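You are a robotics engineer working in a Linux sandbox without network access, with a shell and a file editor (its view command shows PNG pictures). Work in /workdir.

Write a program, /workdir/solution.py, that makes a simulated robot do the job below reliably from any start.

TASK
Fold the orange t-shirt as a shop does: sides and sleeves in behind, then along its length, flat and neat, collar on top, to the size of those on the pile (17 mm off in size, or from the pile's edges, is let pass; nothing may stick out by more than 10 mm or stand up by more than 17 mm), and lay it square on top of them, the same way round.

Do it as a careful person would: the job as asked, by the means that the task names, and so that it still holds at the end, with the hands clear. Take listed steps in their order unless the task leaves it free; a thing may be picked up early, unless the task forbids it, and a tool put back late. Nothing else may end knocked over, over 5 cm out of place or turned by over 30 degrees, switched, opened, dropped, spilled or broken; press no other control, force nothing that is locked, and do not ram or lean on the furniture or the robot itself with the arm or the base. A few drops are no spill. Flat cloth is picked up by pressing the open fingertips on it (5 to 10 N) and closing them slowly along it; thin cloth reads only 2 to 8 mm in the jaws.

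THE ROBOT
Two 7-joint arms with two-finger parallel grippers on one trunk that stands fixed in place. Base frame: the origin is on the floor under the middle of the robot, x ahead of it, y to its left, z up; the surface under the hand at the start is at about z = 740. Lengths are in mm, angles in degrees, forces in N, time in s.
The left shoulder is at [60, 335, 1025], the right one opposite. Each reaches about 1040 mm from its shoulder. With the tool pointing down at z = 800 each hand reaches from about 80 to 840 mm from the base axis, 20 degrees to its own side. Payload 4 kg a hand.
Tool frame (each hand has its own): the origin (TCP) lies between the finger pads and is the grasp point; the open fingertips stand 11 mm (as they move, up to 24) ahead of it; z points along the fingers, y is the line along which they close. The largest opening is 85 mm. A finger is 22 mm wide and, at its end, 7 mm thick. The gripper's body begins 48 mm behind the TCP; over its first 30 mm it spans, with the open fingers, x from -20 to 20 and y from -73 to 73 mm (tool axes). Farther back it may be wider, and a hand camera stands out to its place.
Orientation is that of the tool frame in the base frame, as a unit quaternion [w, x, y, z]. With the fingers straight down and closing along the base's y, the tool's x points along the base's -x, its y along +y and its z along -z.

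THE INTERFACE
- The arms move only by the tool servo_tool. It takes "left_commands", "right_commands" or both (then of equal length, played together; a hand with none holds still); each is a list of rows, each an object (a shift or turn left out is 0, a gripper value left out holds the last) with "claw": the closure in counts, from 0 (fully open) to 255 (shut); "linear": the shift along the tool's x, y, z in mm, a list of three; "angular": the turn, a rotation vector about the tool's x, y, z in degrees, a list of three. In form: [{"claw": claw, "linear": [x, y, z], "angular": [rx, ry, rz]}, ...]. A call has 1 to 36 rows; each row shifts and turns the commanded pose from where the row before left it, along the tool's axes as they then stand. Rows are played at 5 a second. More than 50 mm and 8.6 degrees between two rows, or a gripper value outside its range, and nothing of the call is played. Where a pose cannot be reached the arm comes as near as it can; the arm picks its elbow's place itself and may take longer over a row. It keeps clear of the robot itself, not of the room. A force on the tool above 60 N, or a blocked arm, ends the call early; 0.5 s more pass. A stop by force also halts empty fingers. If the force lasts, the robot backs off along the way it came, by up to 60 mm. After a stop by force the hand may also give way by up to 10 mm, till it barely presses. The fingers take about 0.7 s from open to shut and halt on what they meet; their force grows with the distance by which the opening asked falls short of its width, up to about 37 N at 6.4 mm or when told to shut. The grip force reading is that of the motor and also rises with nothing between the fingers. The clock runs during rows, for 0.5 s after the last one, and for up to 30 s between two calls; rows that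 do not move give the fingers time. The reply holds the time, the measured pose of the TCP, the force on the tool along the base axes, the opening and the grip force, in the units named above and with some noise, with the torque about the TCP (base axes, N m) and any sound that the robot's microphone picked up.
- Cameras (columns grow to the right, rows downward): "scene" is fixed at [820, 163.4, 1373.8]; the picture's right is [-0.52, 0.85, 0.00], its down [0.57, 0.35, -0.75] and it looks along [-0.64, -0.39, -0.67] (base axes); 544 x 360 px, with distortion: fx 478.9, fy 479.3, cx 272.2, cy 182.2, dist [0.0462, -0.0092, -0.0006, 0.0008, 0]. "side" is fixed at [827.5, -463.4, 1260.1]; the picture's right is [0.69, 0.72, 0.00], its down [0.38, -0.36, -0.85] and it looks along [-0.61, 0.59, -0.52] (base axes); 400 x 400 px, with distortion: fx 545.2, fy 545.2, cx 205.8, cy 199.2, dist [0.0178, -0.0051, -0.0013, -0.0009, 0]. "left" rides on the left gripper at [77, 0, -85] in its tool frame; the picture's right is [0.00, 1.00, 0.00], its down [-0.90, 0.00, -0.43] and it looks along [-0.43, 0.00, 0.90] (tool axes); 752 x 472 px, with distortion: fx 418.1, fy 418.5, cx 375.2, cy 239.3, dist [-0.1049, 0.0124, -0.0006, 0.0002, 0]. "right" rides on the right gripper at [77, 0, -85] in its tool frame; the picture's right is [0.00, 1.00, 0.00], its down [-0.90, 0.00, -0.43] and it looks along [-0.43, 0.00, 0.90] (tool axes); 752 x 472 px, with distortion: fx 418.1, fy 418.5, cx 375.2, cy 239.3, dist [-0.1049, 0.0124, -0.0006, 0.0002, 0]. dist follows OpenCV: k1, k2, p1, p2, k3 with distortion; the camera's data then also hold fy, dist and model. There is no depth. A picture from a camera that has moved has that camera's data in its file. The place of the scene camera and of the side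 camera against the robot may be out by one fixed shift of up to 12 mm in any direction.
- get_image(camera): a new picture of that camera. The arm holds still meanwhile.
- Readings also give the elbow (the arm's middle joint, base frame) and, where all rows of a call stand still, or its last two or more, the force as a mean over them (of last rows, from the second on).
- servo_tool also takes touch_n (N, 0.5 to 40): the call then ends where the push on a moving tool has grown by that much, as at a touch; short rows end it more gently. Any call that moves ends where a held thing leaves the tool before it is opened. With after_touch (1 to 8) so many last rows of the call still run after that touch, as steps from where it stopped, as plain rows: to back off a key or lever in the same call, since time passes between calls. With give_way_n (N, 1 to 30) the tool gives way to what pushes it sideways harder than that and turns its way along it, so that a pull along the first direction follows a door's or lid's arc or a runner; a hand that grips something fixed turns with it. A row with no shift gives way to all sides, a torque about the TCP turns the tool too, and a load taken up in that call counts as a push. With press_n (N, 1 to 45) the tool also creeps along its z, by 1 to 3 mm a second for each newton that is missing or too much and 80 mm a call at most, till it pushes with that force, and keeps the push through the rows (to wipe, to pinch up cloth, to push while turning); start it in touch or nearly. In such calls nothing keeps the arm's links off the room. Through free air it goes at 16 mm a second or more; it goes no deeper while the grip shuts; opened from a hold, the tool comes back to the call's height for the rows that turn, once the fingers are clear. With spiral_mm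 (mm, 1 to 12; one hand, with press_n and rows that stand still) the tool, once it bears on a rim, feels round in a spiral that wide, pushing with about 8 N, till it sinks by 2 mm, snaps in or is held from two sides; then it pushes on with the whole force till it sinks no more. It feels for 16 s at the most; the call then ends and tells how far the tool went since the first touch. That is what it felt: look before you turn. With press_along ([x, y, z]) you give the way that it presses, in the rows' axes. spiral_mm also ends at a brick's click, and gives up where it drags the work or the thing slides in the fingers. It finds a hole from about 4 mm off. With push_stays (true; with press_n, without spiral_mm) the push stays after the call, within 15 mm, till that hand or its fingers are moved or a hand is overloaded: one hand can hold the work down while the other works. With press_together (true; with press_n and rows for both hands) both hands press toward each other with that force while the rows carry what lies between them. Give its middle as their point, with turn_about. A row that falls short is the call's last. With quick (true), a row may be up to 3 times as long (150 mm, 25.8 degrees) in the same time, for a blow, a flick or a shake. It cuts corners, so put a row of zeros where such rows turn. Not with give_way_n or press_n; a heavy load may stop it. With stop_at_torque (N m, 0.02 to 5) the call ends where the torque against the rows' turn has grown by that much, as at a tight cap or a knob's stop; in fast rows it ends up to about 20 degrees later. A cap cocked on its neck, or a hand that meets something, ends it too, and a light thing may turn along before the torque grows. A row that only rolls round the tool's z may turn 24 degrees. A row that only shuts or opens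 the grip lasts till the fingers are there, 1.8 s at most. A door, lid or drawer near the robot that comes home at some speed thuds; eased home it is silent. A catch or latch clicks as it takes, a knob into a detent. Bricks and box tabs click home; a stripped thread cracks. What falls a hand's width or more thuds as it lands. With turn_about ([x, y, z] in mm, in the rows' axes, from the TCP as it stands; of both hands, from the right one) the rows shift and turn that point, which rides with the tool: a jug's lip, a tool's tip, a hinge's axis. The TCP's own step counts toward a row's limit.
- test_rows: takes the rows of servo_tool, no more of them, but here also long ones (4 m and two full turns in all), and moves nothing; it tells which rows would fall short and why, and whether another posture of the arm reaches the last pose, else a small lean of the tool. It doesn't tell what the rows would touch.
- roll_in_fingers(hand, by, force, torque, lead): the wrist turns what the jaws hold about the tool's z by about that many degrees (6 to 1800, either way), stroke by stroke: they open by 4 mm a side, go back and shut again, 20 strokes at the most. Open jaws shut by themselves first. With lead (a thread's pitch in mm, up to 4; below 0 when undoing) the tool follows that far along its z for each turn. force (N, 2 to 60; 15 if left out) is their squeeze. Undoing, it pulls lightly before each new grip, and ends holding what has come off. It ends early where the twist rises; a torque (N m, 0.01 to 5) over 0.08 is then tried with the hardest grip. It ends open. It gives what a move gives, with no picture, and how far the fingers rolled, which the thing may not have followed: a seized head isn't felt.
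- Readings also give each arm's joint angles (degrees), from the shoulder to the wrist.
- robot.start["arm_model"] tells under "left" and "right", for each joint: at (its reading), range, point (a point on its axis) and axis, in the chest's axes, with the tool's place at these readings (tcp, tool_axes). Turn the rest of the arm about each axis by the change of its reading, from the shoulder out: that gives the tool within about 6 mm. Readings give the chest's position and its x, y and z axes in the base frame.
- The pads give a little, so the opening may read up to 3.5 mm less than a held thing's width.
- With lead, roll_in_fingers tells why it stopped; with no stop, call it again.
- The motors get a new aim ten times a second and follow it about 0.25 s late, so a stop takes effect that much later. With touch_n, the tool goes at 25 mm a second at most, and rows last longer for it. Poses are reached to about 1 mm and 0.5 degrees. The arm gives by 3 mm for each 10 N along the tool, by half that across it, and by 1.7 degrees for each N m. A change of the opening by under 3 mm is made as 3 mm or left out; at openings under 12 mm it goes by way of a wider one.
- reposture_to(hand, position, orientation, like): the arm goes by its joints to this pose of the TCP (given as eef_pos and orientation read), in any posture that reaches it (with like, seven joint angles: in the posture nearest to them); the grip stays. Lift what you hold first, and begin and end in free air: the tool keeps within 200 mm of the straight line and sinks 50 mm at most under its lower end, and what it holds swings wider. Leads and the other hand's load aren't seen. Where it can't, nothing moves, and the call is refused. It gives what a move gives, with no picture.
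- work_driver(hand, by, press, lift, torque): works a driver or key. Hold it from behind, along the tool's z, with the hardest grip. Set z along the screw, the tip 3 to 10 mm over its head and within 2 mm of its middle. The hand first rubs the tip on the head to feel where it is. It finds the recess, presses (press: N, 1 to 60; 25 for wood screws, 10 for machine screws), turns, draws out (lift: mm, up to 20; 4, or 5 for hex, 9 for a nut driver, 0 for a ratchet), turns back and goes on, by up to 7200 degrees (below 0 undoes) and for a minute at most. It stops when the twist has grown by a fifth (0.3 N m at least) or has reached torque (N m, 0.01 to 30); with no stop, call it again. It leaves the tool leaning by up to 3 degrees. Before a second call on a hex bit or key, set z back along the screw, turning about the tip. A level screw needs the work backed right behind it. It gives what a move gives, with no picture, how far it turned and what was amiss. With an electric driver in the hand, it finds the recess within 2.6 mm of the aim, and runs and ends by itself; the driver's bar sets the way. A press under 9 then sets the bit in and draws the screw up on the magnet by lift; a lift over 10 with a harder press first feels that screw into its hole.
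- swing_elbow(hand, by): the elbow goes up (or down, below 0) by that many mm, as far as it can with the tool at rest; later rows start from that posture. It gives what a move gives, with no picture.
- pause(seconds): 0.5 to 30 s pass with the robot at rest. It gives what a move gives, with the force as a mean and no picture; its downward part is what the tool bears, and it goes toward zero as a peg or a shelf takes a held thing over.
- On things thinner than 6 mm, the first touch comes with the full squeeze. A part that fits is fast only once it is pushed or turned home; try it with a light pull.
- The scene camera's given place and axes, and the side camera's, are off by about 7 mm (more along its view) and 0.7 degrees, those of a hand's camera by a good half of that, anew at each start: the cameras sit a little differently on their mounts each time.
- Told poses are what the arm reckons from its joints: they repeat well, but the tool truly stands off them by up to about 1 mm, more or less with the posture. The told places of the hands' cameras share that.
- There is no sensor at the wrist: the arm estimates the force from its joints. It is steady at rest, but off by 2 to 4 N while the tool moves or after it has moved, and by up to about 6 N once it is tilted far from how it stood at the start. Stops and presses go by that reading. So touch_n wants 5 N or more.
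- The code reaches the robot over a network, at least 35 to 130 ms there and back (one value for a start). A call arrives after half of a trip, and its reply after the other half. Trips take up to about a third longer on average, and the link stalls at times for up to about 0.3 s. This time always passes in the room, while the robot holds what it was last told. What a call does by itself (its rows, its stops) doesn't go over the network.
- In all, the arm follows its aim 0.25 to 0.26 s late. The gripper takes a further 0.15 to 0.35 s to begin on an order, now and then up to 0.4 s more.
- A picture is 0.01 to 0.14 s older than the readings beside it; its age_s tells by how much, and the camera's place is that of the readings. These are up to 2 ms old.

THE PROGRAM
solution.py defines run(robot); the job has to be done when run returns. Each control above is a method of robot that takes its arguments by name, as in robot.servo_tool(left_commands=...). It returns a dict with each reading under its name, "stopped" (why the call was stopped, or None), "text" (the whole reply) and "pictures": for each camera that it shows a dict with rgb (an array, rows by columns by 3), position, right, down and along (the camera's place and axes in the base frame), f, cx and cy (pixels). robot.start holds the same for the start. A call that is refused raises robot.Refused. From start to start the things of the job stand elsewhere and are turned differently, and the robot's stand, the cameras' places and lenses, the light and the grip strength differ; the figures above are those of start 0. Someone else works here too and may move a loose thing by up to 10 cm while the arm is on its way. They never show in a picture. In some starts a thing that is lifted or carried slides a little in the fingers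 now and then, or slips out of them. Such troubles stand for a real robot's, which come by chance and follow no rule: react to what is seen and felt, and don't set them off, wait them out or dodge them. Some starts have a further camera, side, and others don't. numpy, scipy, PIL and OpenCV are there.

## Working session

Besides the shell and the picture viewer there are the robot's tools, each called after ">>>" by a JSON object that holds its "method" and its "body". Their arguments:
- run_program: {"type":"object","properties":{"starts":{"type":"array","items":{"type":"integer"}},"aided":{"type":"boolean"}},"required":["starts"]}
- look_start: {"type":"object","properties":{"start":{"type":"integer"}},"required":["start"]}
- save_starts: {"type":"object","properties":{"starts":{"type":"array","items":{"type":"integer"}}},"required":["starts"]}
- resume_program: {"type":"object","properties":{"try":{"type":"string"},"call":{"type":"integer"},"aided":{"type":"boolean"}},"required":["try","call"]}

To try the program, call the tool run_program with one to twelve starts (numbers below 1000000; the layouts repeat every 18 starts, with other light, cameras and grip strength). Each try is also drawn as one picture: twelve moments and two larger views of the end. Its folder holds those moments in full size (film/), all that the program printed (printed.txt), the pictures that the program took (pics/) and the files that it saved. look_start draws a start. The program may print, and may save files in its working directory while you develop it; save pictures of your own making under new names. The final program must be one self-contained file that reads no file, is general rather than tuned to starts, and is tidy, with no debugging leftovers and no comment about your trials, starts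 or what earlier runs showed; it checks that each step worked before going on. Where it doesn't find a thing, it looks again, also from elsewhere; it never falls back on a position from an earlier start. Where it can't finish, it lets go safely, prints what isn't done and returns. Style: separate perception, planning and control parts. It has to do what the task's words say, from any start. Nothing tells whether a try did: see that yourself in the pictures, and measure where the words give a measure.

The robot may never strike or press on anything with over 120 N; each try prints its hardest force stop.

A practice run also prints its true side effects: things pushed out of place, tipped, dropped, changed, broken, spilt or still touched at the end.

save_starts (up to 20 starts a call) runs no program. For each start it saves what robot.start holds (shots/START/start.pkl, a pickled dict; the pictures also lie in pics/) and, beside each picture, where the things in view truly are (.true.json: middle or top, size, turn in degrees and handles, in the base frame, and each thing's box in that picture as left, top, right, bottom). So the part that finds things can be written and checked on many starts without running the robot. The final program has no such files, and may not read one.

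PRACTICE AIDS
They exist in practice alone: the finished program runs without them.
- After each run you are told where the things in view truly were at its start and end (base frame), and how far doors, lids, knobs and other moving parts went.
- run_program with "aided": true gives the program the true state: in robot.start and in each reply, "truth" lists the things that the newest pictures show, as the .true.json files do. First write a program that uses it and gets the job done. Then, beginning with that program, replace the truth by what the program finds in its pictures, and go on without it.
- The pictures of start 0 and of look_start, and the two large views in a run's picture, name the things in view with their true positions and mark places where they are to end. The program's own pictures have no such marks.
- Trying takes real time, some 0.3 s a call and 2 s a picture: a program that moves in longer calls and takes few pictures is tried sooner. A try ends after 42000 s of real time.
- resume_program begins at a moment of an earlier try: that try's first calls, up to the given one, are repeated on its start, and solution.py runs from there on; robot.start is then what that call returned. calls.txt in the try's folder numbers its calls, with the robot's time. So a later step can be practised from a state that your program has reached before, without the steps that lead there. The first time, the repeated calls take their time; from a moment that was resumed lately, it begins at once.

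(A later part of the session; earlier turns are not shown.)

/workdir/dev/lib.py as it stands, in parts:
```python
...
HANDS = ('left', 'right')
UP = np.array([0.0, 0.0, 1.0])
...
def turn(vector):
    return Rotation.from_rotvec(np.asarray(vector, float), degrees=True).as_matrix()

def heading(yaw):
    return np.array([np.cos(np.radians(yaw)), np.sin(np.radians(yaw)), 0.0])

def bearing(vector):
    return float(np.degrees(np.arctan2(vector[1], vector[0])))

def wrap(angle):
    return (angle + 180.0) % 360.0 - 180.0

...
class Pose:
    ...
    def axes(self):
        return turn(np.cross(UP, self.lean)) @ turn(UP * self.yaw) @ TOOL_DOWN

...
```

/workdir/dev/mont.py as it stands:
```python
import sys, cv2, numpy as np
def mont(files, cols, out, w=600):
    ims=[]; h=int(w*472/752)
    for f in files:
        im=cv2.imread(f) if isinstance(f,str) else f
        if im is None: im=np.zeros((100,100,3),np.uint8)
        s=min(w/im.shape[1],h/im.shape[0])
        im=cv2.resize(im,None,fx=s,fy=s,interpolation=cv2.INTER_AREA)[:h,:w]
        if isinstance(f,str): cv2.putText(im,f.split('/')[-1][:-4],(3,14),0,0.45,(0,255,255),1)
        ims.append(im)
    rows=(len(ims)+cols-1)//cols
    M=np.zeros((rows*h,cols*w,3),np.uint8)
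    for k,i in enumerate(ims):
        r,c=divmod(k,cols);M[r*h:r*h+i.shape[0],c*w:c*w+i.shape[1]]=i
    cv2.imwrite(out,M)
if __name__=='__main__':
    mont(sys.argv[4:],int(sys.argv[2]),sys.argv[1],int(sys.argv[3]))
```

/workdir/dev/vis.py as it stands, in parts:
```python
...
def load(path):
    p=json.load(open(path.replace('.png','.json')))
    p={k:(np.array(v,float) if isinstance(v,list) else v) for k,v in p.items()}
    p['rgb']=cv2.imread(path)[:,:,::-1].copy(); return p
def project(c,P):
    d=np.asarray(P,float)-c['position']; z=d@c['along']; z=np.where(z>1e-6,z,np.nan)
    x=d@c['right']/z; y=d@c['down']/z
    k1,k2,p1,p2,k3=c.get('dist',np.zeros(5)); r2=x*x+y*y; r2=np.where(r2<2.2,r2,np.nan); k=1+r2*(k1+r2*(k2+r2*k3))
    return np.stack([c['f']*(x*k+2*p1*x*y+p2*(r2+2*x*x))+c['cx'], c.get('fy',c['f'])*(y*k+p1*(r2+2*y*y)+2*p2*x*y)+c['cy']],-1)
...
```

View /workdir/view/a.png

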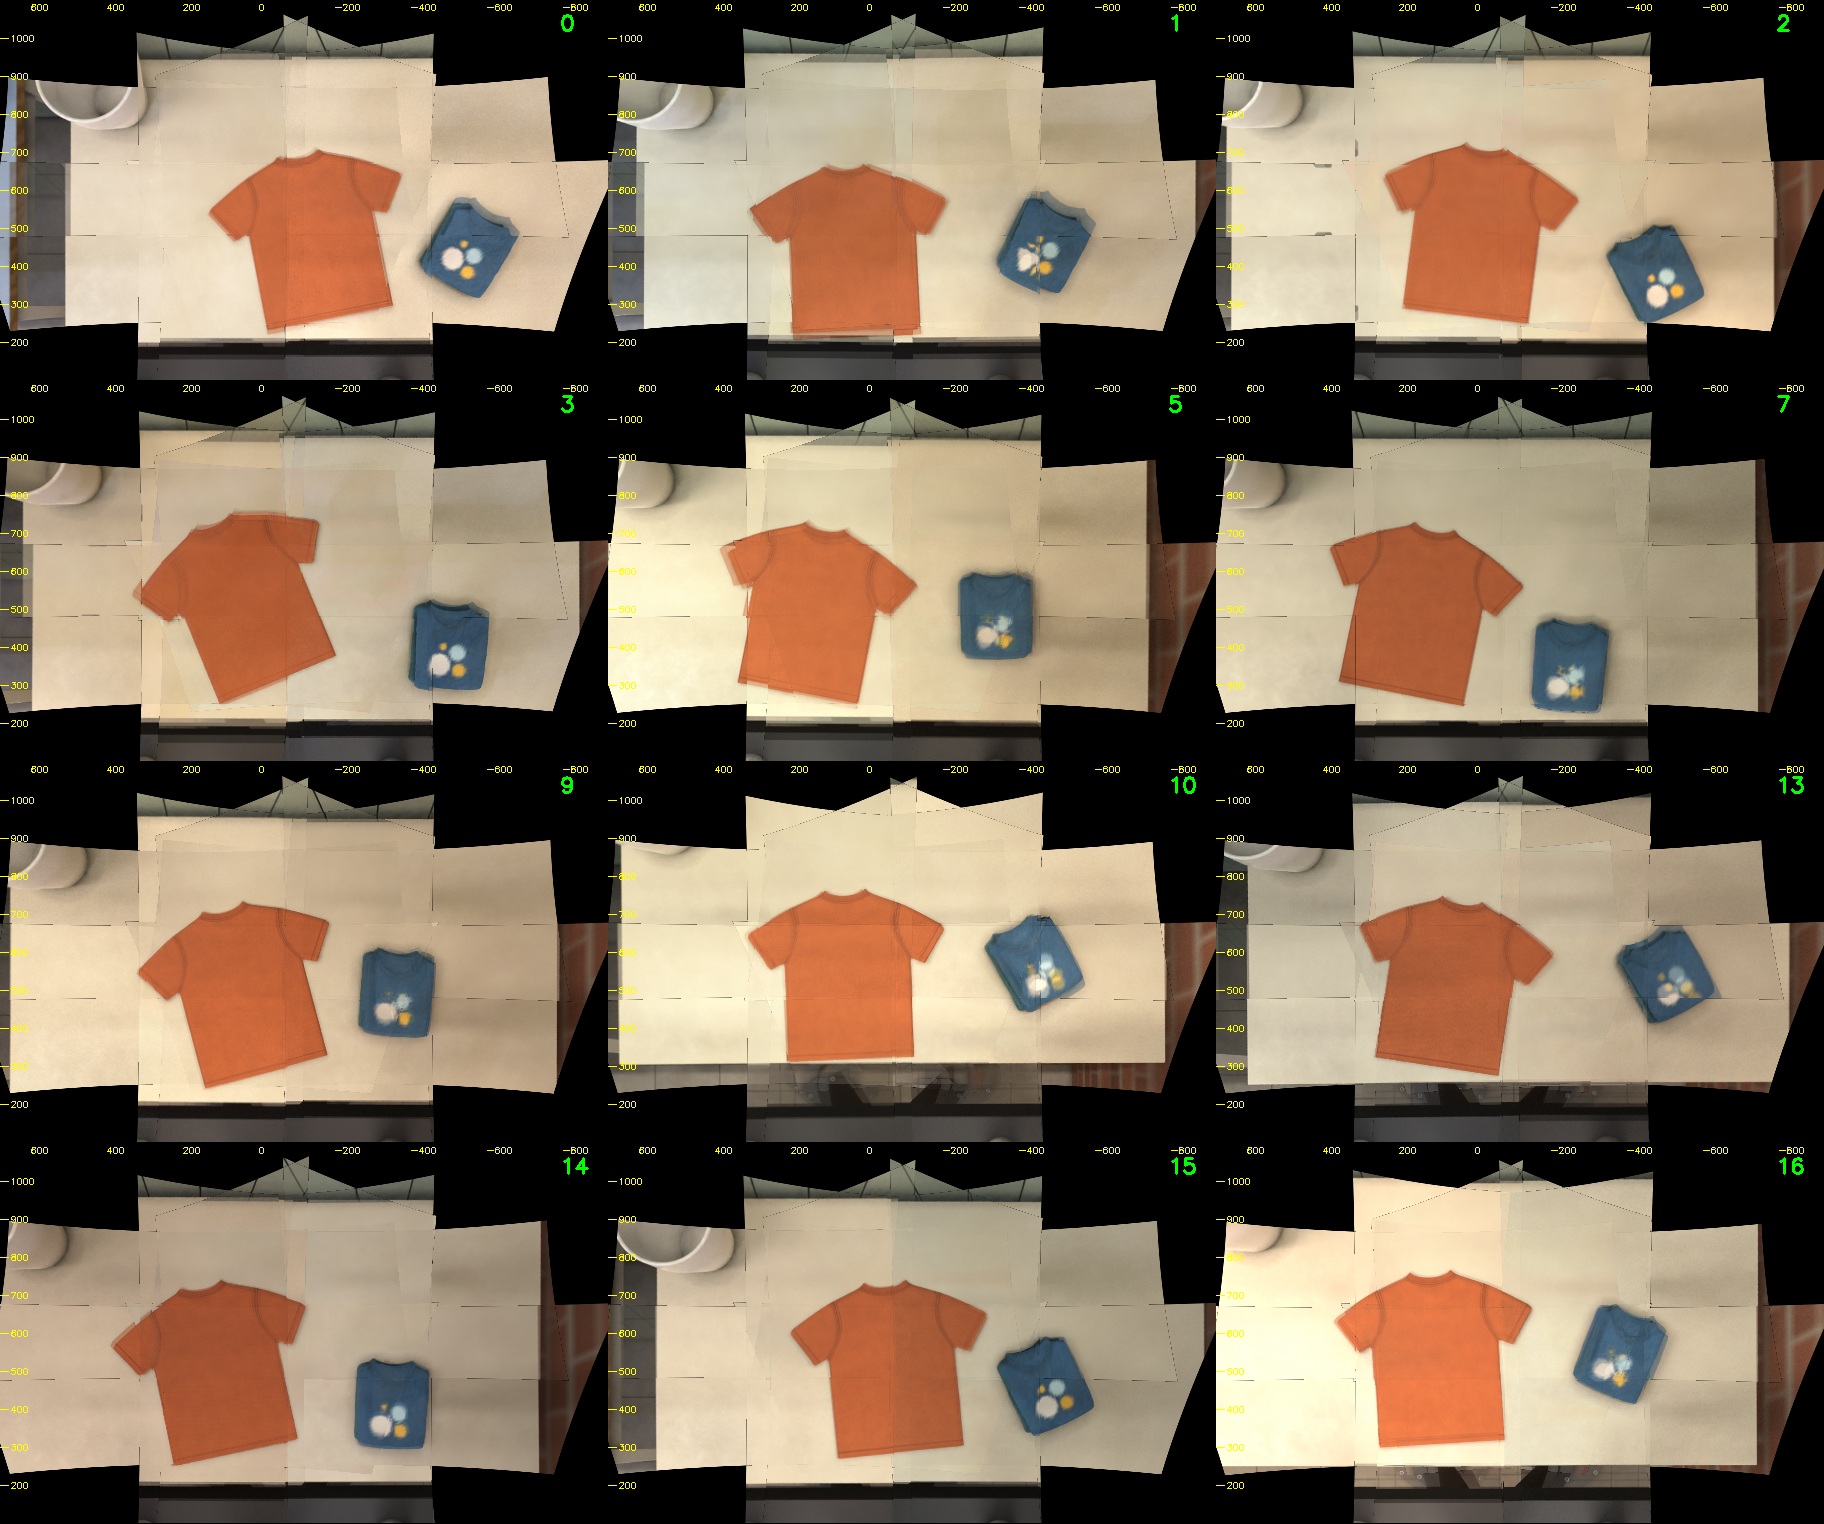

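```bash
cd /workdir; python3 - <<'E'
import sys,glob,json; sys.path.insert(0,'dev')
from vis import *
np.set_printoptions(precision=2,suppress=True,linewidth=200)
# colour statistics: shirt, table, pile, brick
for s in [0,1,2,3,5,7,9,10,13,14,15,16]:
    tr={}
    for f in glob.glob(f'shots/{s}/pics/*.true.json'):
        for t in json.load(open(f))['things']: tr[t['name']]=t
    for f in sorted(glob.glob(f'runs/004_start{s}/pics/*.png'))[4:6]:
        c=load(f); o=[]
        sh=np.array(tr['orange t-shirt']['centre']); pl=np.array(tr['folded blue t-shirt']['centre']); a=np.radians(tr['folded blue t-shirt']['yaw']+90)
        for P in [sh,sh+[-80,250 if 'left' in f else -215,0],pl+[45*np.cos(a)+50*np.sin(a),45*np.sin(a)-50*np.cos(a),8]]:
            u,v=project(c,P)
            if 3<u<748 and 3<v<300:
                m=c['rgb'][int(v)-3:int(v)+4,int(u)-3:int(u)+4].reshape(-1,3).mean(0); o.append('%s R/G %.2f B/G %.2f'%(m.astype(int),m[0]/m[1],m[2]/m[1]))
        print(s,f[-9:-4],' | '.join(o))
E
python3 dev/mont.py view/a.png 4 470 $(ls runs/004_start5/pics/*.png | tail -8)
```

```text
0 _left [189  99  61] R/G 1.90 B/G 0.62 | [232 214 187] R/G 1.08 B/G 0.87
0 right [208 108  67] R/G 1.91 B/G 0.62 | [217 194 167] R/G 1.11 B/G 0.86 | [ 67  91 113] R/G 0.74 B/G 1.23
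1 _left [180  98  59] R/G 1.83 B/G 0.60 | [224 220 196] R/G 1.02 B/G 0.89
1 right [187  99  59] R/G 1.89 B/G 0.60 | [231 214 184] R/G 1.08 B/G 0.86 | [ 60  84 100] R/G 0.72 B/G 1.18
2 _left [179  96  58] R/G 1.87 B/G 0.61 | [218 206 179] R/G 1.06 B/G 0.87
2 right [198 101  58] R/G 1.96 B/G 0.58 | [227 201 163] R/G 1.13 B/G 0.81 | [ 63  87 103] R/G 0.72 B/G 1.18
3 _left [183  92  50] R/G 1.99 B/G 0.55 | [214 189 152] R/G 1.13 B/G 0.80
3 right [188 102  65] R/G 1.83 B/G 0.63 | [168 131 103] R/G 1.29 B/G 0.79 | [53 77 96] R/G 0.69 B/G 1.25
5 _left [205 110  64] R/G 1.85 B/G 0.58 | [244 232 193] R/G 1.05 B/G 0.83
5 right [197 104  60] R/G 1.89 B/G 0.58 | [218 195 156] R/G 1.12 B/G 0.80 | [ 64  89 103] R/G 0.72 B/G 1.15
7 _left [170  90  53] R/G 1.88 B/G 0.59 | [210 196 165] R/G 1.07 B/G 0.84 | [53 77 94] R/G 0.69 B/G 1.22
7 right [168  91  56] R/G 1.83 B/G 0.61 | [189 176 147] R/G 1.07 B/G 0.83 | [53 77 93] R/G 0.69 B/G 1.21
9 _left [206 106  62] R/G 1.94 B/G 0.59 | [237 213 177] R/G 1.11 B/G 0.83
9 right [177  90  53] R/G 1.96 B/G 0.59 | [199 176 145] R/G 1.13 B/G 0.83 | [ 61  84 102] R/G 0.73 B/G 1.21
10 _left [229 124  72] R/G 1.84 B/G 0.59 | [254 248 213] R/G 1.02 B/G 0.86
10 right [231 125  76] R/G 1.83 B/G 0.60 | [254 242 207] R/G 1.05 B/G 0.85 | [ 83 116 140] R/G 0.72 B/G 1.21
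13 _left [188 102  64] R/G 1.83 B/G 0.63 | [211 201 176] R/G 1.05 B/G 0.88
13 right [162  85  51] R/G 1.90 B/G 0.60 | [186 168 141] R/G 1.11 B/G 0.85 | [ 64  90 112] R/G 0.71 B/G 1.24
14 _left [173  86  51] R/G 2.02 B/G 0.60 | [199 175 150] R/G 1.14 B/G 0.86
14 right [163  86  56] R/G 1.88 B/G 0.65 | [185 170 149] R/G 1.09 B/G 0.88 | [47 69 89] R/G 0.68 B/G 1.29
15 _left [189  99  59] R/G 1.91 B/G 0.60 | [226 205 174] R/G 1.10 B/G 0.85
15 right [166  90  54] R/G 1.85 B/G 0.61 | [171 162 139] R/G 1.06 B/G 0.85 | [ 54  82 104] R/G 0.66 B/G 1.27
16 _left [243 127  75] R/G 1.92 B/G 0.59 | [254 254 217] R/G 1.00 B/G 0.85
16 right [211 118  73] R/G 1.79 B/G 0.62 | [237 226 194] R/G 1.05 B/G 0.86 | [ 72 104 129] R/G 0.69 B/G 1.24
```

View /workdir/view/a.png

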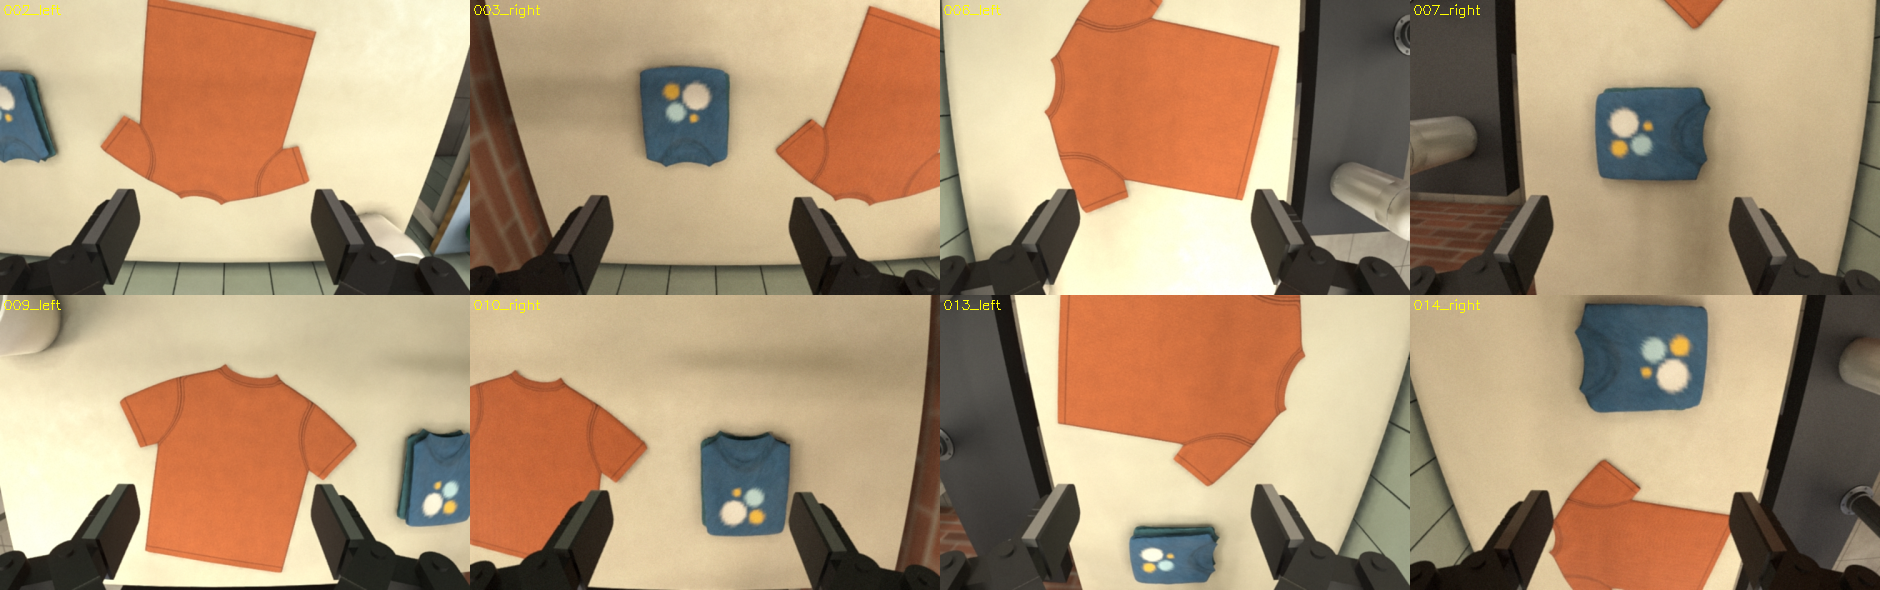

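```bash
cd /workdir; cat > dev/perc.py <<'E'
from scipy.optimize import least_squares

class View:
    """One hand-camera picture, with the camera's mounting error (shift in mm, turn in degrees) taken out."""

    def __init__(self, hand, picture, mount=None):
        self.hand, self.picture = hand, picture
        self.lens = np.array([[picture['f'], 0, picture['cx']], [0, picture.get('fy', picture['f']), picture['cy']], [0, 0, 1]])
        self.dist = np.array(picture.get('dist', np.zeros(5)), float)
        self.rgb = cv2.GaussianBlur(np.asarray(picture['rgb'], np.float32), (0, 0), 0.8)
        self.set_mount(np.zeros(6) if mount is None else mount)

    def set_mount(self, mount):
        told = np.array([self.picture[k] for k in ('right', 'down', 'along')], float).T
        self.position = np.array(self.picture['position'], float) + told @ mount[:3]
        self.axes = told @ turn(mount[3:])

    def rays(self, pixels):
        flat = cv2.undistortPointsIter(np.asarray(pixels, float).reshape(-1, 1, 2), self.lens, self.dist, None, None,
                                       (cv2.TERM_CRITERIA_COUNT, 20, 0)).reshape(-1, 2)
        return np.column_stack([flat, np.ones(len(flat))])

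    def on_plane(self, rays, z):
        ways = rays @ self.axes.T
        return (self.position + ways * ((z - self.position[2]) / np.minimum(ways[:, 2], -1e-3))[:, None])[:, :2]

    def pixels(self, points):
        local = (np.asarray(points, float).reshape(-1, 3) - self.position) @ self.axes
        return cv2.projectPoints(local, np.zeros(3), np.zeros(3), self.lens, self.dist)[0].reshape(-1, 2)

    def unhidden(self, pixels, rays):
        """Which points lie clear of the picture's border and of the hand's own open fingers."""
        height, width = self.rgb.shape[:2]
        inside = (pixels > 3).all(1) & (pixels < [width - 4, height - 4]).all(1)
        return inside & ~((rays[:, 1] > 0.09) & (np.abs(rays[:, 0]) > 0.27))

    def blobs(self, score, least=400):
        """The regions where score > 0: (rays of the outline, which of them are unhidden, filled mask)."""
        fine = (cv2.resize(score, None, fx=2, fy=2, interpolation=cv2.INTER_LINEAR) > 0).astype(np.uint8)
        fine = cv2.morphologyEx(fine, cv2.MORPH_OPEN, np.ones((5, 5), np.uint8))
        for contour in cv2.findContours(fine, cv2.RETR_EXTERNAL, cv2.CHAIN_APPROX_NONE)[0]:
            if cv2.contourArea(contour) > 4 * least:
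                pixels = (contour[::2, 0] - 0.5) / 2
                rays = self.rays(pixels)
                mask = cv2.fillPoly(np.zeros(score.shape, np.uint8), [np.round(pixels).astype(np.int32)], 1)
                yield rays, self.unhidden(pixels, rays), mask > 0

    def orange(self, z, near=None):
        """The outline of the orange cloth: the biggest orange region, or the one nearest to a place."""
        red, green, blue = np.moveaxis(self.rgb, 2, 0)
        best, best_rank = None, -np.inf
        for rays, seen, mask in self.blobs(np.minimum(red - 1.45 * green, 0.8 * green - blue + 4) - 2):
            outline = self.on_plane(rays, z)
            area = cv2.contourArea(outline.astype(np.float32))
            middle = outline.mean(0)
            if np.median(red[mask] / (green[mask] + 1)) < 1.65 or not 4e3 < area < 4e5 or not in_workspace(middle):
                continue
            rank = area if near is None else -np.linalg.norm(middle - near[:2])
            if rank > best_rank:
                best, best_rank = (rays, seen), rank
        return best


def in_workspace(point):
    return 150 < point[0] < 950 and abs(point[1]) < 680


@dataclass
class Frame:
    """A place on the table and a direction: u runs from hem or fold to collar, v to the left of it."""
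    origin: np.ndarray
    yaw: float

    @property
    def u(self):
        return heading(self.yaw)

    @property
    def v(self):
        return heading(self.yaw + 90)

    def at(self, u, v, z=0.0):
        return np.array([self.origin[0], self.origin[1], z]) + self.u * u + self.v * v

    def local(self, points):
        return (np.asarray(points)[..., :2] - self.origin[:2]) @ np.array([self.u[:2], self.v[:2]]).T


# Half of a t-shirt's outline (u, v), as a first guess of proportions: hem corner, armpit, cuff bottom,
# cuff top, sleeve top, shoulder, neck point, two points of the neckline.
TEE = np.array([[0, 166], [261, 166], [247, 203], [334, 258], [345, 250], [404, 140], [432, 68], [446, 53], [435, 30], [431, 0]], float)


def whole(half):
    return np.vstack([half, half[-2::-1] * [1, -1]])


def gap_to(polygon, points):
    """Signed distance of points from a closed polygon's edges (above 0 outside)."""
    edge = np.roll(polygon, -1, 0) - polygon
    offset = points[:, None] - polygon
    part = np.clip((offset * edge).sum(2) / np.maximum((edge * edge).sum(1), 1e-9), 0, 1)
    distance = np.linalg.norm(offset - part[..., None] * edge, axis=2).min(1)
    straddles = (offset[..., 1] < 0) != (offset[..., 1] < edge[:, 1])
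    crossing = offset[..., 0] < edge[:, 0] * offset[..., 1] / np.where(edge[:, 1] == 0, 1e-9, edge[:, 1])
    return np.where((straddles & crossing).sum(1) % 2 == 1, -distance, distance)


def thinned(rays, seen, count=130):
    rays = rays[seen]
    return rays[::max(1, len(rays) // count)]


def place_outline(polygon, points, guesses):
    """The frame in which a known outline best matches outline points, and the mean miss."""
    def misses(p):
        return gap_to(polygon, Frame(p[:2], p[2]).local(points))
    starts = sorted(([*g.origin[:2], g.yaw] for g in guesses), key=lambda p: np.abs(misses(np.array(p))).mean())
    fits = [least_squares(misses, p, loss='soft_l1', f_scale=3.0, x_scale=[1, 1, 0.3], max_nfev=40) for p in starts[:3]]
    best = min(fits, key=lambda fit: fit.cost)
    return Frame(best.x[:2], wrap(best.x[2])), float(np.abs(best.fun).mean())


def survey_shirt(views, z):
    """Fits the open shirt's pattern and the cameras' mounting errors to its outline in several views."""
    found = [(view, view.orange(z)) for view in views]
    found = [(view, thinned(*blob)) for view, blob in found if blob is not None and blob[1].sum() > 100]
    if len(found) < 2:
        return None
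    points = np.vstack([view.on_plane(rays, z) for view, rays in found])
    hull = cv2.convexHull(points.astype(np.float32))
    moments, guess = cv2.moments(hull), cv2.moments(cv2.convexHull(whole(TEE).astype(np.float32)))
    scale = np.sqrt(moments['m00'] / guess['m00'])
    middle = np.array([moments['m10'], moments['m01']]) / moments['m00']
    reach = guess['m10'] / guess['m00'] * scale
    guesses = [Frame(middle - heading(yaw)[:2] * reach, yaw) for yaw in range(-180, 180, 15)]
    frame, _ = place_outline(whole(TEE * scale), points[::3], guesses)
    free = np.ones(TEE.shape, bool)
    free[0, 0] = free[-1, 1] = False
    spread = np.array([3, 3, 3, 0.4, 0.4, 0.4] * 2)

    def unpack(p):
        half = TEE * scale
        half[free] += p[15:]
        return Frame(p[:2], p[2]), dict(zip(HANDS, (p[3:15] * spread).reshape(2, 6))), half

    def misses(p):
        frame, mounts, half = unpack(p)
        for view, _ in found:
            view.set_mount(mounts[view.hand])
        local = frame.local(np.vstack([view.on_plane(rays, z) for view, rays in found]))
        return np.concatenate([gap_to(whole(half), local), 1.5 * p[3:15], 0.3 * p[15:]])

    fit = least_squares(misses, np.concatenate([frame.origin, [frame.yaw], np.zeros(12 + free.sum())]),
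                        loss='soft_l1', f_scale=1.5, max_nfev=15, ftol=1e-4)
    frame, mounts, half = unpack(fit.x)
    for view in views:
        view.set_mount(mounts[view.hand])
    return frame, half, mounts, float(np.abs(fit.fun[:len(points)]).mean())
E
cat > dev/t1.py <<'E'
import sys,glob,json,time; sys.path.insert(0,'dev')
from vis import load
exec(open('dev/lib.py').read()); exec(open('dev/perc.py').read())
def truth(s):
    tr={}
    for f in glob.glob(f'shots/{s%18}/pics/*.true.json'):
        for t in json.load(open(f))['things']: tr[t['name']]=t
    return tr
def views_of(d,idx):
    fs=[f for f in sorted(glob.glob(d+'/pics/*.png')) if '000_' not in f]
    return [View('left' if 'left' in fs[i] else 'right',load(fs[i])) for i in idx]
if __name__=='__main__':
  for s in [0,1,2,3,5,7,9,10,13,14,15,16]:
    t=truth(s)['orange t-shirt']; c=np.array(t['own_corners']); o=(c[0]+c[1])/2; yaw=bearing(np.array(t['neck'])-o)
    for idx in ([0,1,4,5],[0,1,2,3,4,5,6,7]):
        vs=views_of(f'runs/004_start{s}',idx); t0=time.time()
        fr,half,m,miss=survey_shirt(vs,742)
        print(s,len(idx),'err',fr.origin-o[:2],'%.2f'%(fr.yaw-yaw),'miss %.2f'%miss,'t %.1f'%(time.time()-t0),m['left'],m['right'],half[[0,3,7]].ravel())
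E
python3 dev/t1.py
```

```text
0 4 err [ 1.  -0.1] -0.10 miss 0.44 t 0.3 [-0.9  2.   3.4  0.2 -0.4 -0.2] [ 2.5  1.3 -2.2  0.5  0.   0.2] [  0.  165.1 334.3 258.7 446.6  53.6]
0 8 err [ 0.1 -0.9] -0.03 miss 0.51 t 0.6 [-0.6 -1.1  2.1 -0.  -0.5 -0.3] [ 2.3 -1.9 -3.6  0.2  0.   0.2] [  0.  165.2 336.  259.4 448.4  53.5]
1 4 err [ 0.8 -3.5] 0.27 miss 0.37 t 0.3 [ 0.3 -1.5 -6.3  0.1  0.8 -0.6] [-0.4 -1.8  2.4  0.4  0.6  0.4] [  0.  165.  338.  259.8 449.4  54.1]
1 8 err [ 0.8 -3. ] 0.23 miss 0.54 t 0.6 [ 1.  -0.3 -6.9  0.2  0.8 -0.5] [-0.9 -4.   0.8  0.2  0.6  0.4] [  0.  165.5 342.1 261.9 448.   53.2]
2 4 err [-0.3 -0.2] 0.05 miss 0.40 t 0.3 [ 7.5  6.2 -5.9  0.3 -0.  -0.4] [-2.4  4.5 -0.8  0.   0.  -0.2] [  0.  165.4 335.1 258.8 448.2  53.9]
2 8 err [-1.4 -0.2] 0.13 miss 0.64 t 0.6 [ 8.3  4.9 -7.4  0.1 -0.1 -0.4] [-3.5 -1.6 -3.2 -0.6  0.1 -0.2] [  0.  165.7 337.6 260.2 449.5  53.9]
3 4 err [-1.1 -0.6] 0.28 miss 0.70 t 0.3 [ 7.3  4.5  8.5 -0.4  0.3 -0.3] [-1.2  0.8 -1.5  0.   0.3 -0.2] [  0.  166.  351.5 267.7 451.1  54.3]
3 8 err [ 0.3 -0.3] 0.25 miss 0.81 t 0.7 [ 9.8  6.   9.7 -0.3  0.1 -0.4] [-1.4 -2.2  0.1 -0.2  0.3 -0.1] [  0.  165.6 355.  270.4 447.3  59.5]
5 4 err [-0.9 -0.6] 0.11 miss 0.46 t 0.4 [ 4.5  2.9 -5.5 -0.1  0.5 -0.3] [ 0.7 -1.  -1.8 -0.   0.3 -0.6] [  0.  164.9 334.8 258.7 447.   53.8]
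5 8 err [-1.2 -0.2] 0.02 miss 0.41 t 0.6 [ 5.4  1.5 -5.8 -0.3  0.4 -0.3] [ 0.7  1.5 -1.   0.3  0.3 -0.6] [  0.  164.8 335.5 258.6 447.6  53.7]
7 4 err [ 0.2 -0.1] 0.07 miss 0.36 t 0.3 [-0.   2.4 -0.6  0.  -0.  -0.3] [ 4.3  0.2 -1.6  0.  -0.1  0.1] [  0.  165.  336.4 259.4 447.9  54.1]
7 8 err [ 0.  -0.2] 0.09 miss 0.33 t 0.5 [-0.3  2.5 -0.6  0.  -0.  -0.3] [ 4.7  0.1 -1.7  0.  -0.1  0.1] [  0.  164.9 336.5 259.4 448.2  53.9]
9 4 err [ 0. -1.] -0.00 miss 0.40 t 0.4 [ 4.5  1.2  4.  -0.  -0.2 -0.5] [ 2.  -0.1 -4.1 -0.  -0.2 -0.3] [  0.  165.7 336.4 259.4 448.6  54. ]
9 8 err [-0.2 -0.8] -0.02 miss 0.47 t 0.7 [ 5.2 -0.4  3.6 -0.2 -0.2 -0.5] [ 2.2 -1.9 -5.4 -0.2 -0.3 -0.3] [  0.  165.6 335.9 259.3 448.9  54.1]
10 4 err [ 2.1 -1.3] 0.16 miss 0.44 t 0.4 [ 0.1 -3.4 -2.2 -0.  -0.4  0.3] [-0.5 -0.6 -5.  -0.1 -0.1  0.1] [  0.  165.  335.1 258.7 447.1  53.8]
10 8 err [ 1.7 -0.9] 0.12 miss 0.49 t 0.7 [ 0.4 -2.3 -2.9  0.  -0.4  0.4] [-0.5 -3.7 -6.3 -0.4 -0.1  0.1] [  0.  165.  335.1 258.8 447.4  53.7]
13 4 err [1.4 0.8] -0.07 miss 0.41 t 0.3 [ 0.4 -0.9 -4.6 -0.3 -0.3  0.5] [-3.1  0.5 -1.   0.2 -0.4  0.1] [  0.  164.7 334.5 258.3 446.6  53.8]
13 8 err [1.1 0.7] -0.05 miss 0.44 t 0.6 [ 0.6 -0.7 -5.2 -0.3 -0.3  0.5] [-3.  -1.9 -1.8  0.  -0.4  0.1] [  0.  164.8 334.8 258.8 447.1  53.7]
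14 4 err [ 0.8 -1.1] 0.07 miss 0.33 t 0.4 [ 0.5  2.4  4.4 -0.1  0.3 -0.3] [ 0.9  0.4 -4.4 -0.2 -0.2  0. ] [  0.  165.1 336.2 259.5 447.6  53.6]
14 8 err [ 0.1 -0.9] 0.03 miss 0.39 t 0.6 [ 1.3  0.8  3.7 -0.2  0.2 -0.3] [ 1.4 -3.8 -5.3 -0.6 -0.3 -0. ] [  0.  165.2 336.3 259.3 448.5  53.7]
15 4 err [0.4 0.5] -0.07 miss 0.40 t 0.4 [-1.   2.3  4.2  0.4 -0.1  0.2] [-1.9  4.5 -4.  -0.   0.3  0.1] [  0.  165.3 334.4 258.4 446.8  53.4]
15 8 err [0.2 0.2] -0.04 miss 0.49 t 0.6 [-0.4  0.4  3.7  0.3 -0.1  0.1] [-2.3  0.3 -4.6 -0.4  0.3  0.1] [  0.  164.9 335.5 258.7 448.3  53.7]
16 4 err [-0.8 -1.1] 0.10 miss 0.42 t 0.3 [ 2.5 -1.8  5.2 -0.3  0.1  0. ] [-0.1 -1.1  3.5 -0.1 -0.1 -0.1] [  0.  165.1 335.4 258.5 446.7  53.1]
16 8 err [-1.1 -0.9] 0.07 miss 0.42 t 0.7 [ 2.7 -2.1  4.8 -0.3  0.1  0.1] [ 0.3 -2.4  3.5 -0.2 -0.1 -0.1] [  0.  164.9 336.  258.4 447.1  53.8]
```

```bash
cd /workdir; python3 - <<'E'
import re
s=open('dev/perc.py').read()
s=s.replace("[334, 258], [345, 250], [404, 140]","[338, 261], [404, 140]").replace("# cuff top, sleeve top, shoulder","# cuff top, shoulder")
s=s.replace("spread = np.array([3, 3, 3, 0.4, 0.4, 0.4] * 2)","spread = np.array([4, 4, 4, 0.4, 0.4, 0.4] * 2)")
s=s.replace('''        return best


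def in_workspace''','''        return best

    def pile(self, z):
        """The outline of the pile's top shirt: the biggest cool-coloured region, less what peeps out under it."""
        red, green, blue = np.moveaxis(self.rgb, 2, 0)
        cool = np.maximum(green, blue) - 1.2 * red - 4
        best, best_area = None, 0
        for rays, seen, mask in self.blobs(cool):
            outline = self.on_plane(rays, z)
            area = cv2.contourArea(outline.astype(np.float32))
            if max(best_area, 4e3) < area < 1.2e5 and in_workspace(outline.mean(0)):
                best, best_area = mask, area
        if best is None:
            return None
        hue = np.median((blue / (green + 1))[best & (cool > 0)])
        same = np.minimum(cool, 2 * (0.11 * green - np.abs(blue - hue * green)))
        same[cv2.erode(best.astype(np.uint8), np.ones((21, 21), np.uint8)) > 0] = 10
        same[cv2.dilate(best.astype(np.uint8), np.ones((7, 7), np.uint8)) == 0] = -10
        return max(self.blobs(same), key=lambda blob: blob[2].sum(), default=(None, None, None))[:2]

    def brightness_at(self, points):
        pixels = self.pixels(points).astype(np.float32)
        return cv2.remap(self.rgb.mean(2), pixels[None, :, 0], pixels[None, :, 1], cv2.INTER_LINEAR)[0]


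def in_workspace''')
s+='''

@dataclass
class Block:
    """A folded shirt: its middle and direction, its size, and its outline in its own frame."""
    frame: Frame
    length: float
    width: float
    outline: np.ndarray


def block_of(outline, yaw=None):
    """Squares a folded shirt's outline by its long sides; with no yaw given, the notched end is the collar."""
    if yaw is None:
        _, (first, second), angle = cv2.minAreaRect(outline.astype(np.float32))
        guess = Frame(outline.mean(0), angle if first > second else angle + 90)
        local = guess.local(outline)
        middle = np.abs(local[:, 1]) < 0.08 * np.ptp(local[:, 1])
        notches = [(end * local[:, 0]).max() - (end * local[middle, 0]).max() for end in (1, -1)]
        yaw = guess.yaw + (0 if notches[0] > notches[1] else 180)
    for _ in range(2):
        local = Frame(outline.mean(0), yaw).local(outline)
        low, high = local.min(0), local.max(0)
        along = np.abs(local[:, 0] - (low[0] + high[0]) / 2) < 0.36 * (high[0] - low[0])
        sides = [local[along & (side * (local[:, 1] - (low[1] + high[1]) / 2) > 0.3 * (high[1] - low[1]))] for side in (1, -1)]
        yaw += float(np.degrees(np.arctan(np.mean([np.polyfit(*s.T, 1)[0] if len(s) > 5 else 0 for s in sides]))))
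    frame = Frame(outline.mean(0), wrap(yaw))
    local = frame.local(outline)
    low, high = local.min(0), local.max(0)
    frame = Frame(frame.at(*(low + high) / 2)[:2], frame.yaw)
    return Block(frame, *(high - low), frame.local(outline))


def height_by_stereo(first, second, block, heights):
    """The height at which two views agree best about the pattern on a folded shirt."""
    grid = np.array([block.frame.at(u, v) for u in np.linspace(-0.4, 0.4, 45) * block.length
                     for v in np.linspace(-0.38, 0.38, 40) * block.width])
    agreement = [np.corrcoef(first.brightness_at(grid + UP * z), second.brightness_at(grid + UP * z))[0, 1] for z in heights]
    return float(heights[int(np.nanargmax(agreement))]), float(np.nanmax(agreement))
'''
open('dev/perc.py','w').write(s)
E
cat > dev/t2.py <<'E'
from t1 import *
import vis
from mont import mont
ims=[]
for s in [0,1,2,3,5,7,9,10,13,14,15,16]:
    t=truth(s)['folded blue t-shirt']; T=Frame(np.array(t['centre'][:2]),t['yaw']+90)
    vs=views_of(f'runs/004_start{s}',range(8))
    fr,half,m,miss=survey_shirt([vs[i] for i in (0,1,2,3,4,5)],742)
    for v in vs: v.set_mount(m[v.hand])
    out=[]
    for i in (1,3,5,7):
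        b=vs[i].pile(772)
        if b is None or b[0] is None or not b[1].all(): out.append('--'); continue
        B=block_of(vs[i].on_plane(b[0],772)); last=B
        out.append('%s %.1f %.0fx%.0f'%(T.local(B.frame.origin),wrap(B.frame.yaw-T.yaw),B.length,B.width))
        if i==3:
            g=np.array([[T.at(u,v,772) for v in np.arange(130,-130,-.7)] for u in np.arange(140,-140,-.7)])
            px=vs[i].pixels(g).reshape(*g.shape[:2],2).astype(np.float32); im=cv2.remap(vs[i].picture['rgb'][:,:,::-1].copy(),px[...,0],px[...,1],1)
            for u,v in T.local(vs[i].on_plane(b[0],772)): cv2.circle(im,(int((130-v)/.7),int((140-u)/.7)),0,(0,0,255))
            cv2.rectangle(im,(int((130-94.5)/.7),int((140-114.5)/.7)),(int((130+94.5)/.7),int((140+114.5)/.7)),(0,255,0)); ims.append(im)
    print(s,' | '.join(out),'%.0f %.2f'%height_by_stereo(vs[1],vs[5],last,np.arange(750,830,1.)),'%.0f %.2f'%height_by_stereo(vs[3],vs[5],last,np.arange(750,830,1.)), half[3])
cv2.imwrite('view/a.png',np.hstack(ims[:4]))
E
python3 dev/t2.py
```

```text
0 [-4.3  0.8] 0.7 216x178 | -- | -- | -- 775 0.06 775 0.08 [339.8 261.5]
1 [ 1.3 -1. ] 1.1 219x180 | -- | -- | -- 776 0.66 775 0.63 [341.3 262.2]
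2 -- | -- | -- | -- 750 0.77 750 0.82 [340.9 261.9]
3 [-1.4 -1.3] 1.6 219x181 | -- | -- | -- 786 0.21 796 0.19 [344.7 261.3]
5 [-4.   1.1] 0.5 215x177 | [-0.9  0.8] 0.7 218x178 | -- | [-0.8  1.6] 0.4 218x178 777 0.97 776 0.99 [339.5 261.1]
7 -- | [-0.3  0.2] 0.8 221x179 | [ 0.4 -0.1] 1.0 221x179 | [-0.8 -0.6] 0.7 220x182 776 0.99 776 1.00 [340.4 261.7]
9 [-3.7  0.4] 1.0 216x178 | [-0.6  0.9] 1.1 219x179 | -- | -- 775 0.97 774 0.99 [340.4 261.7]
10 -- | -- | -- | -- 750 0.94 761 0.97 [339.8 261.4]
13 -- | -- | -- | -- 752 0.96 761 0.97 [339.5 260.9]
14 [-2.  0.] 0.8 217x178 | -- | -- | -- 775 0.99 774 1.00 [339.7 261.6]
15 [-3.6  1.3] 1.4 217x179 | [-0.8  0.9] 1.2 220x180 | -- | -- 829 0.02 829 -0.15 [340.  261.2]
16 -- | -- | -- | -- 763 0.29 750 0.13 [339.4 260.6]
```

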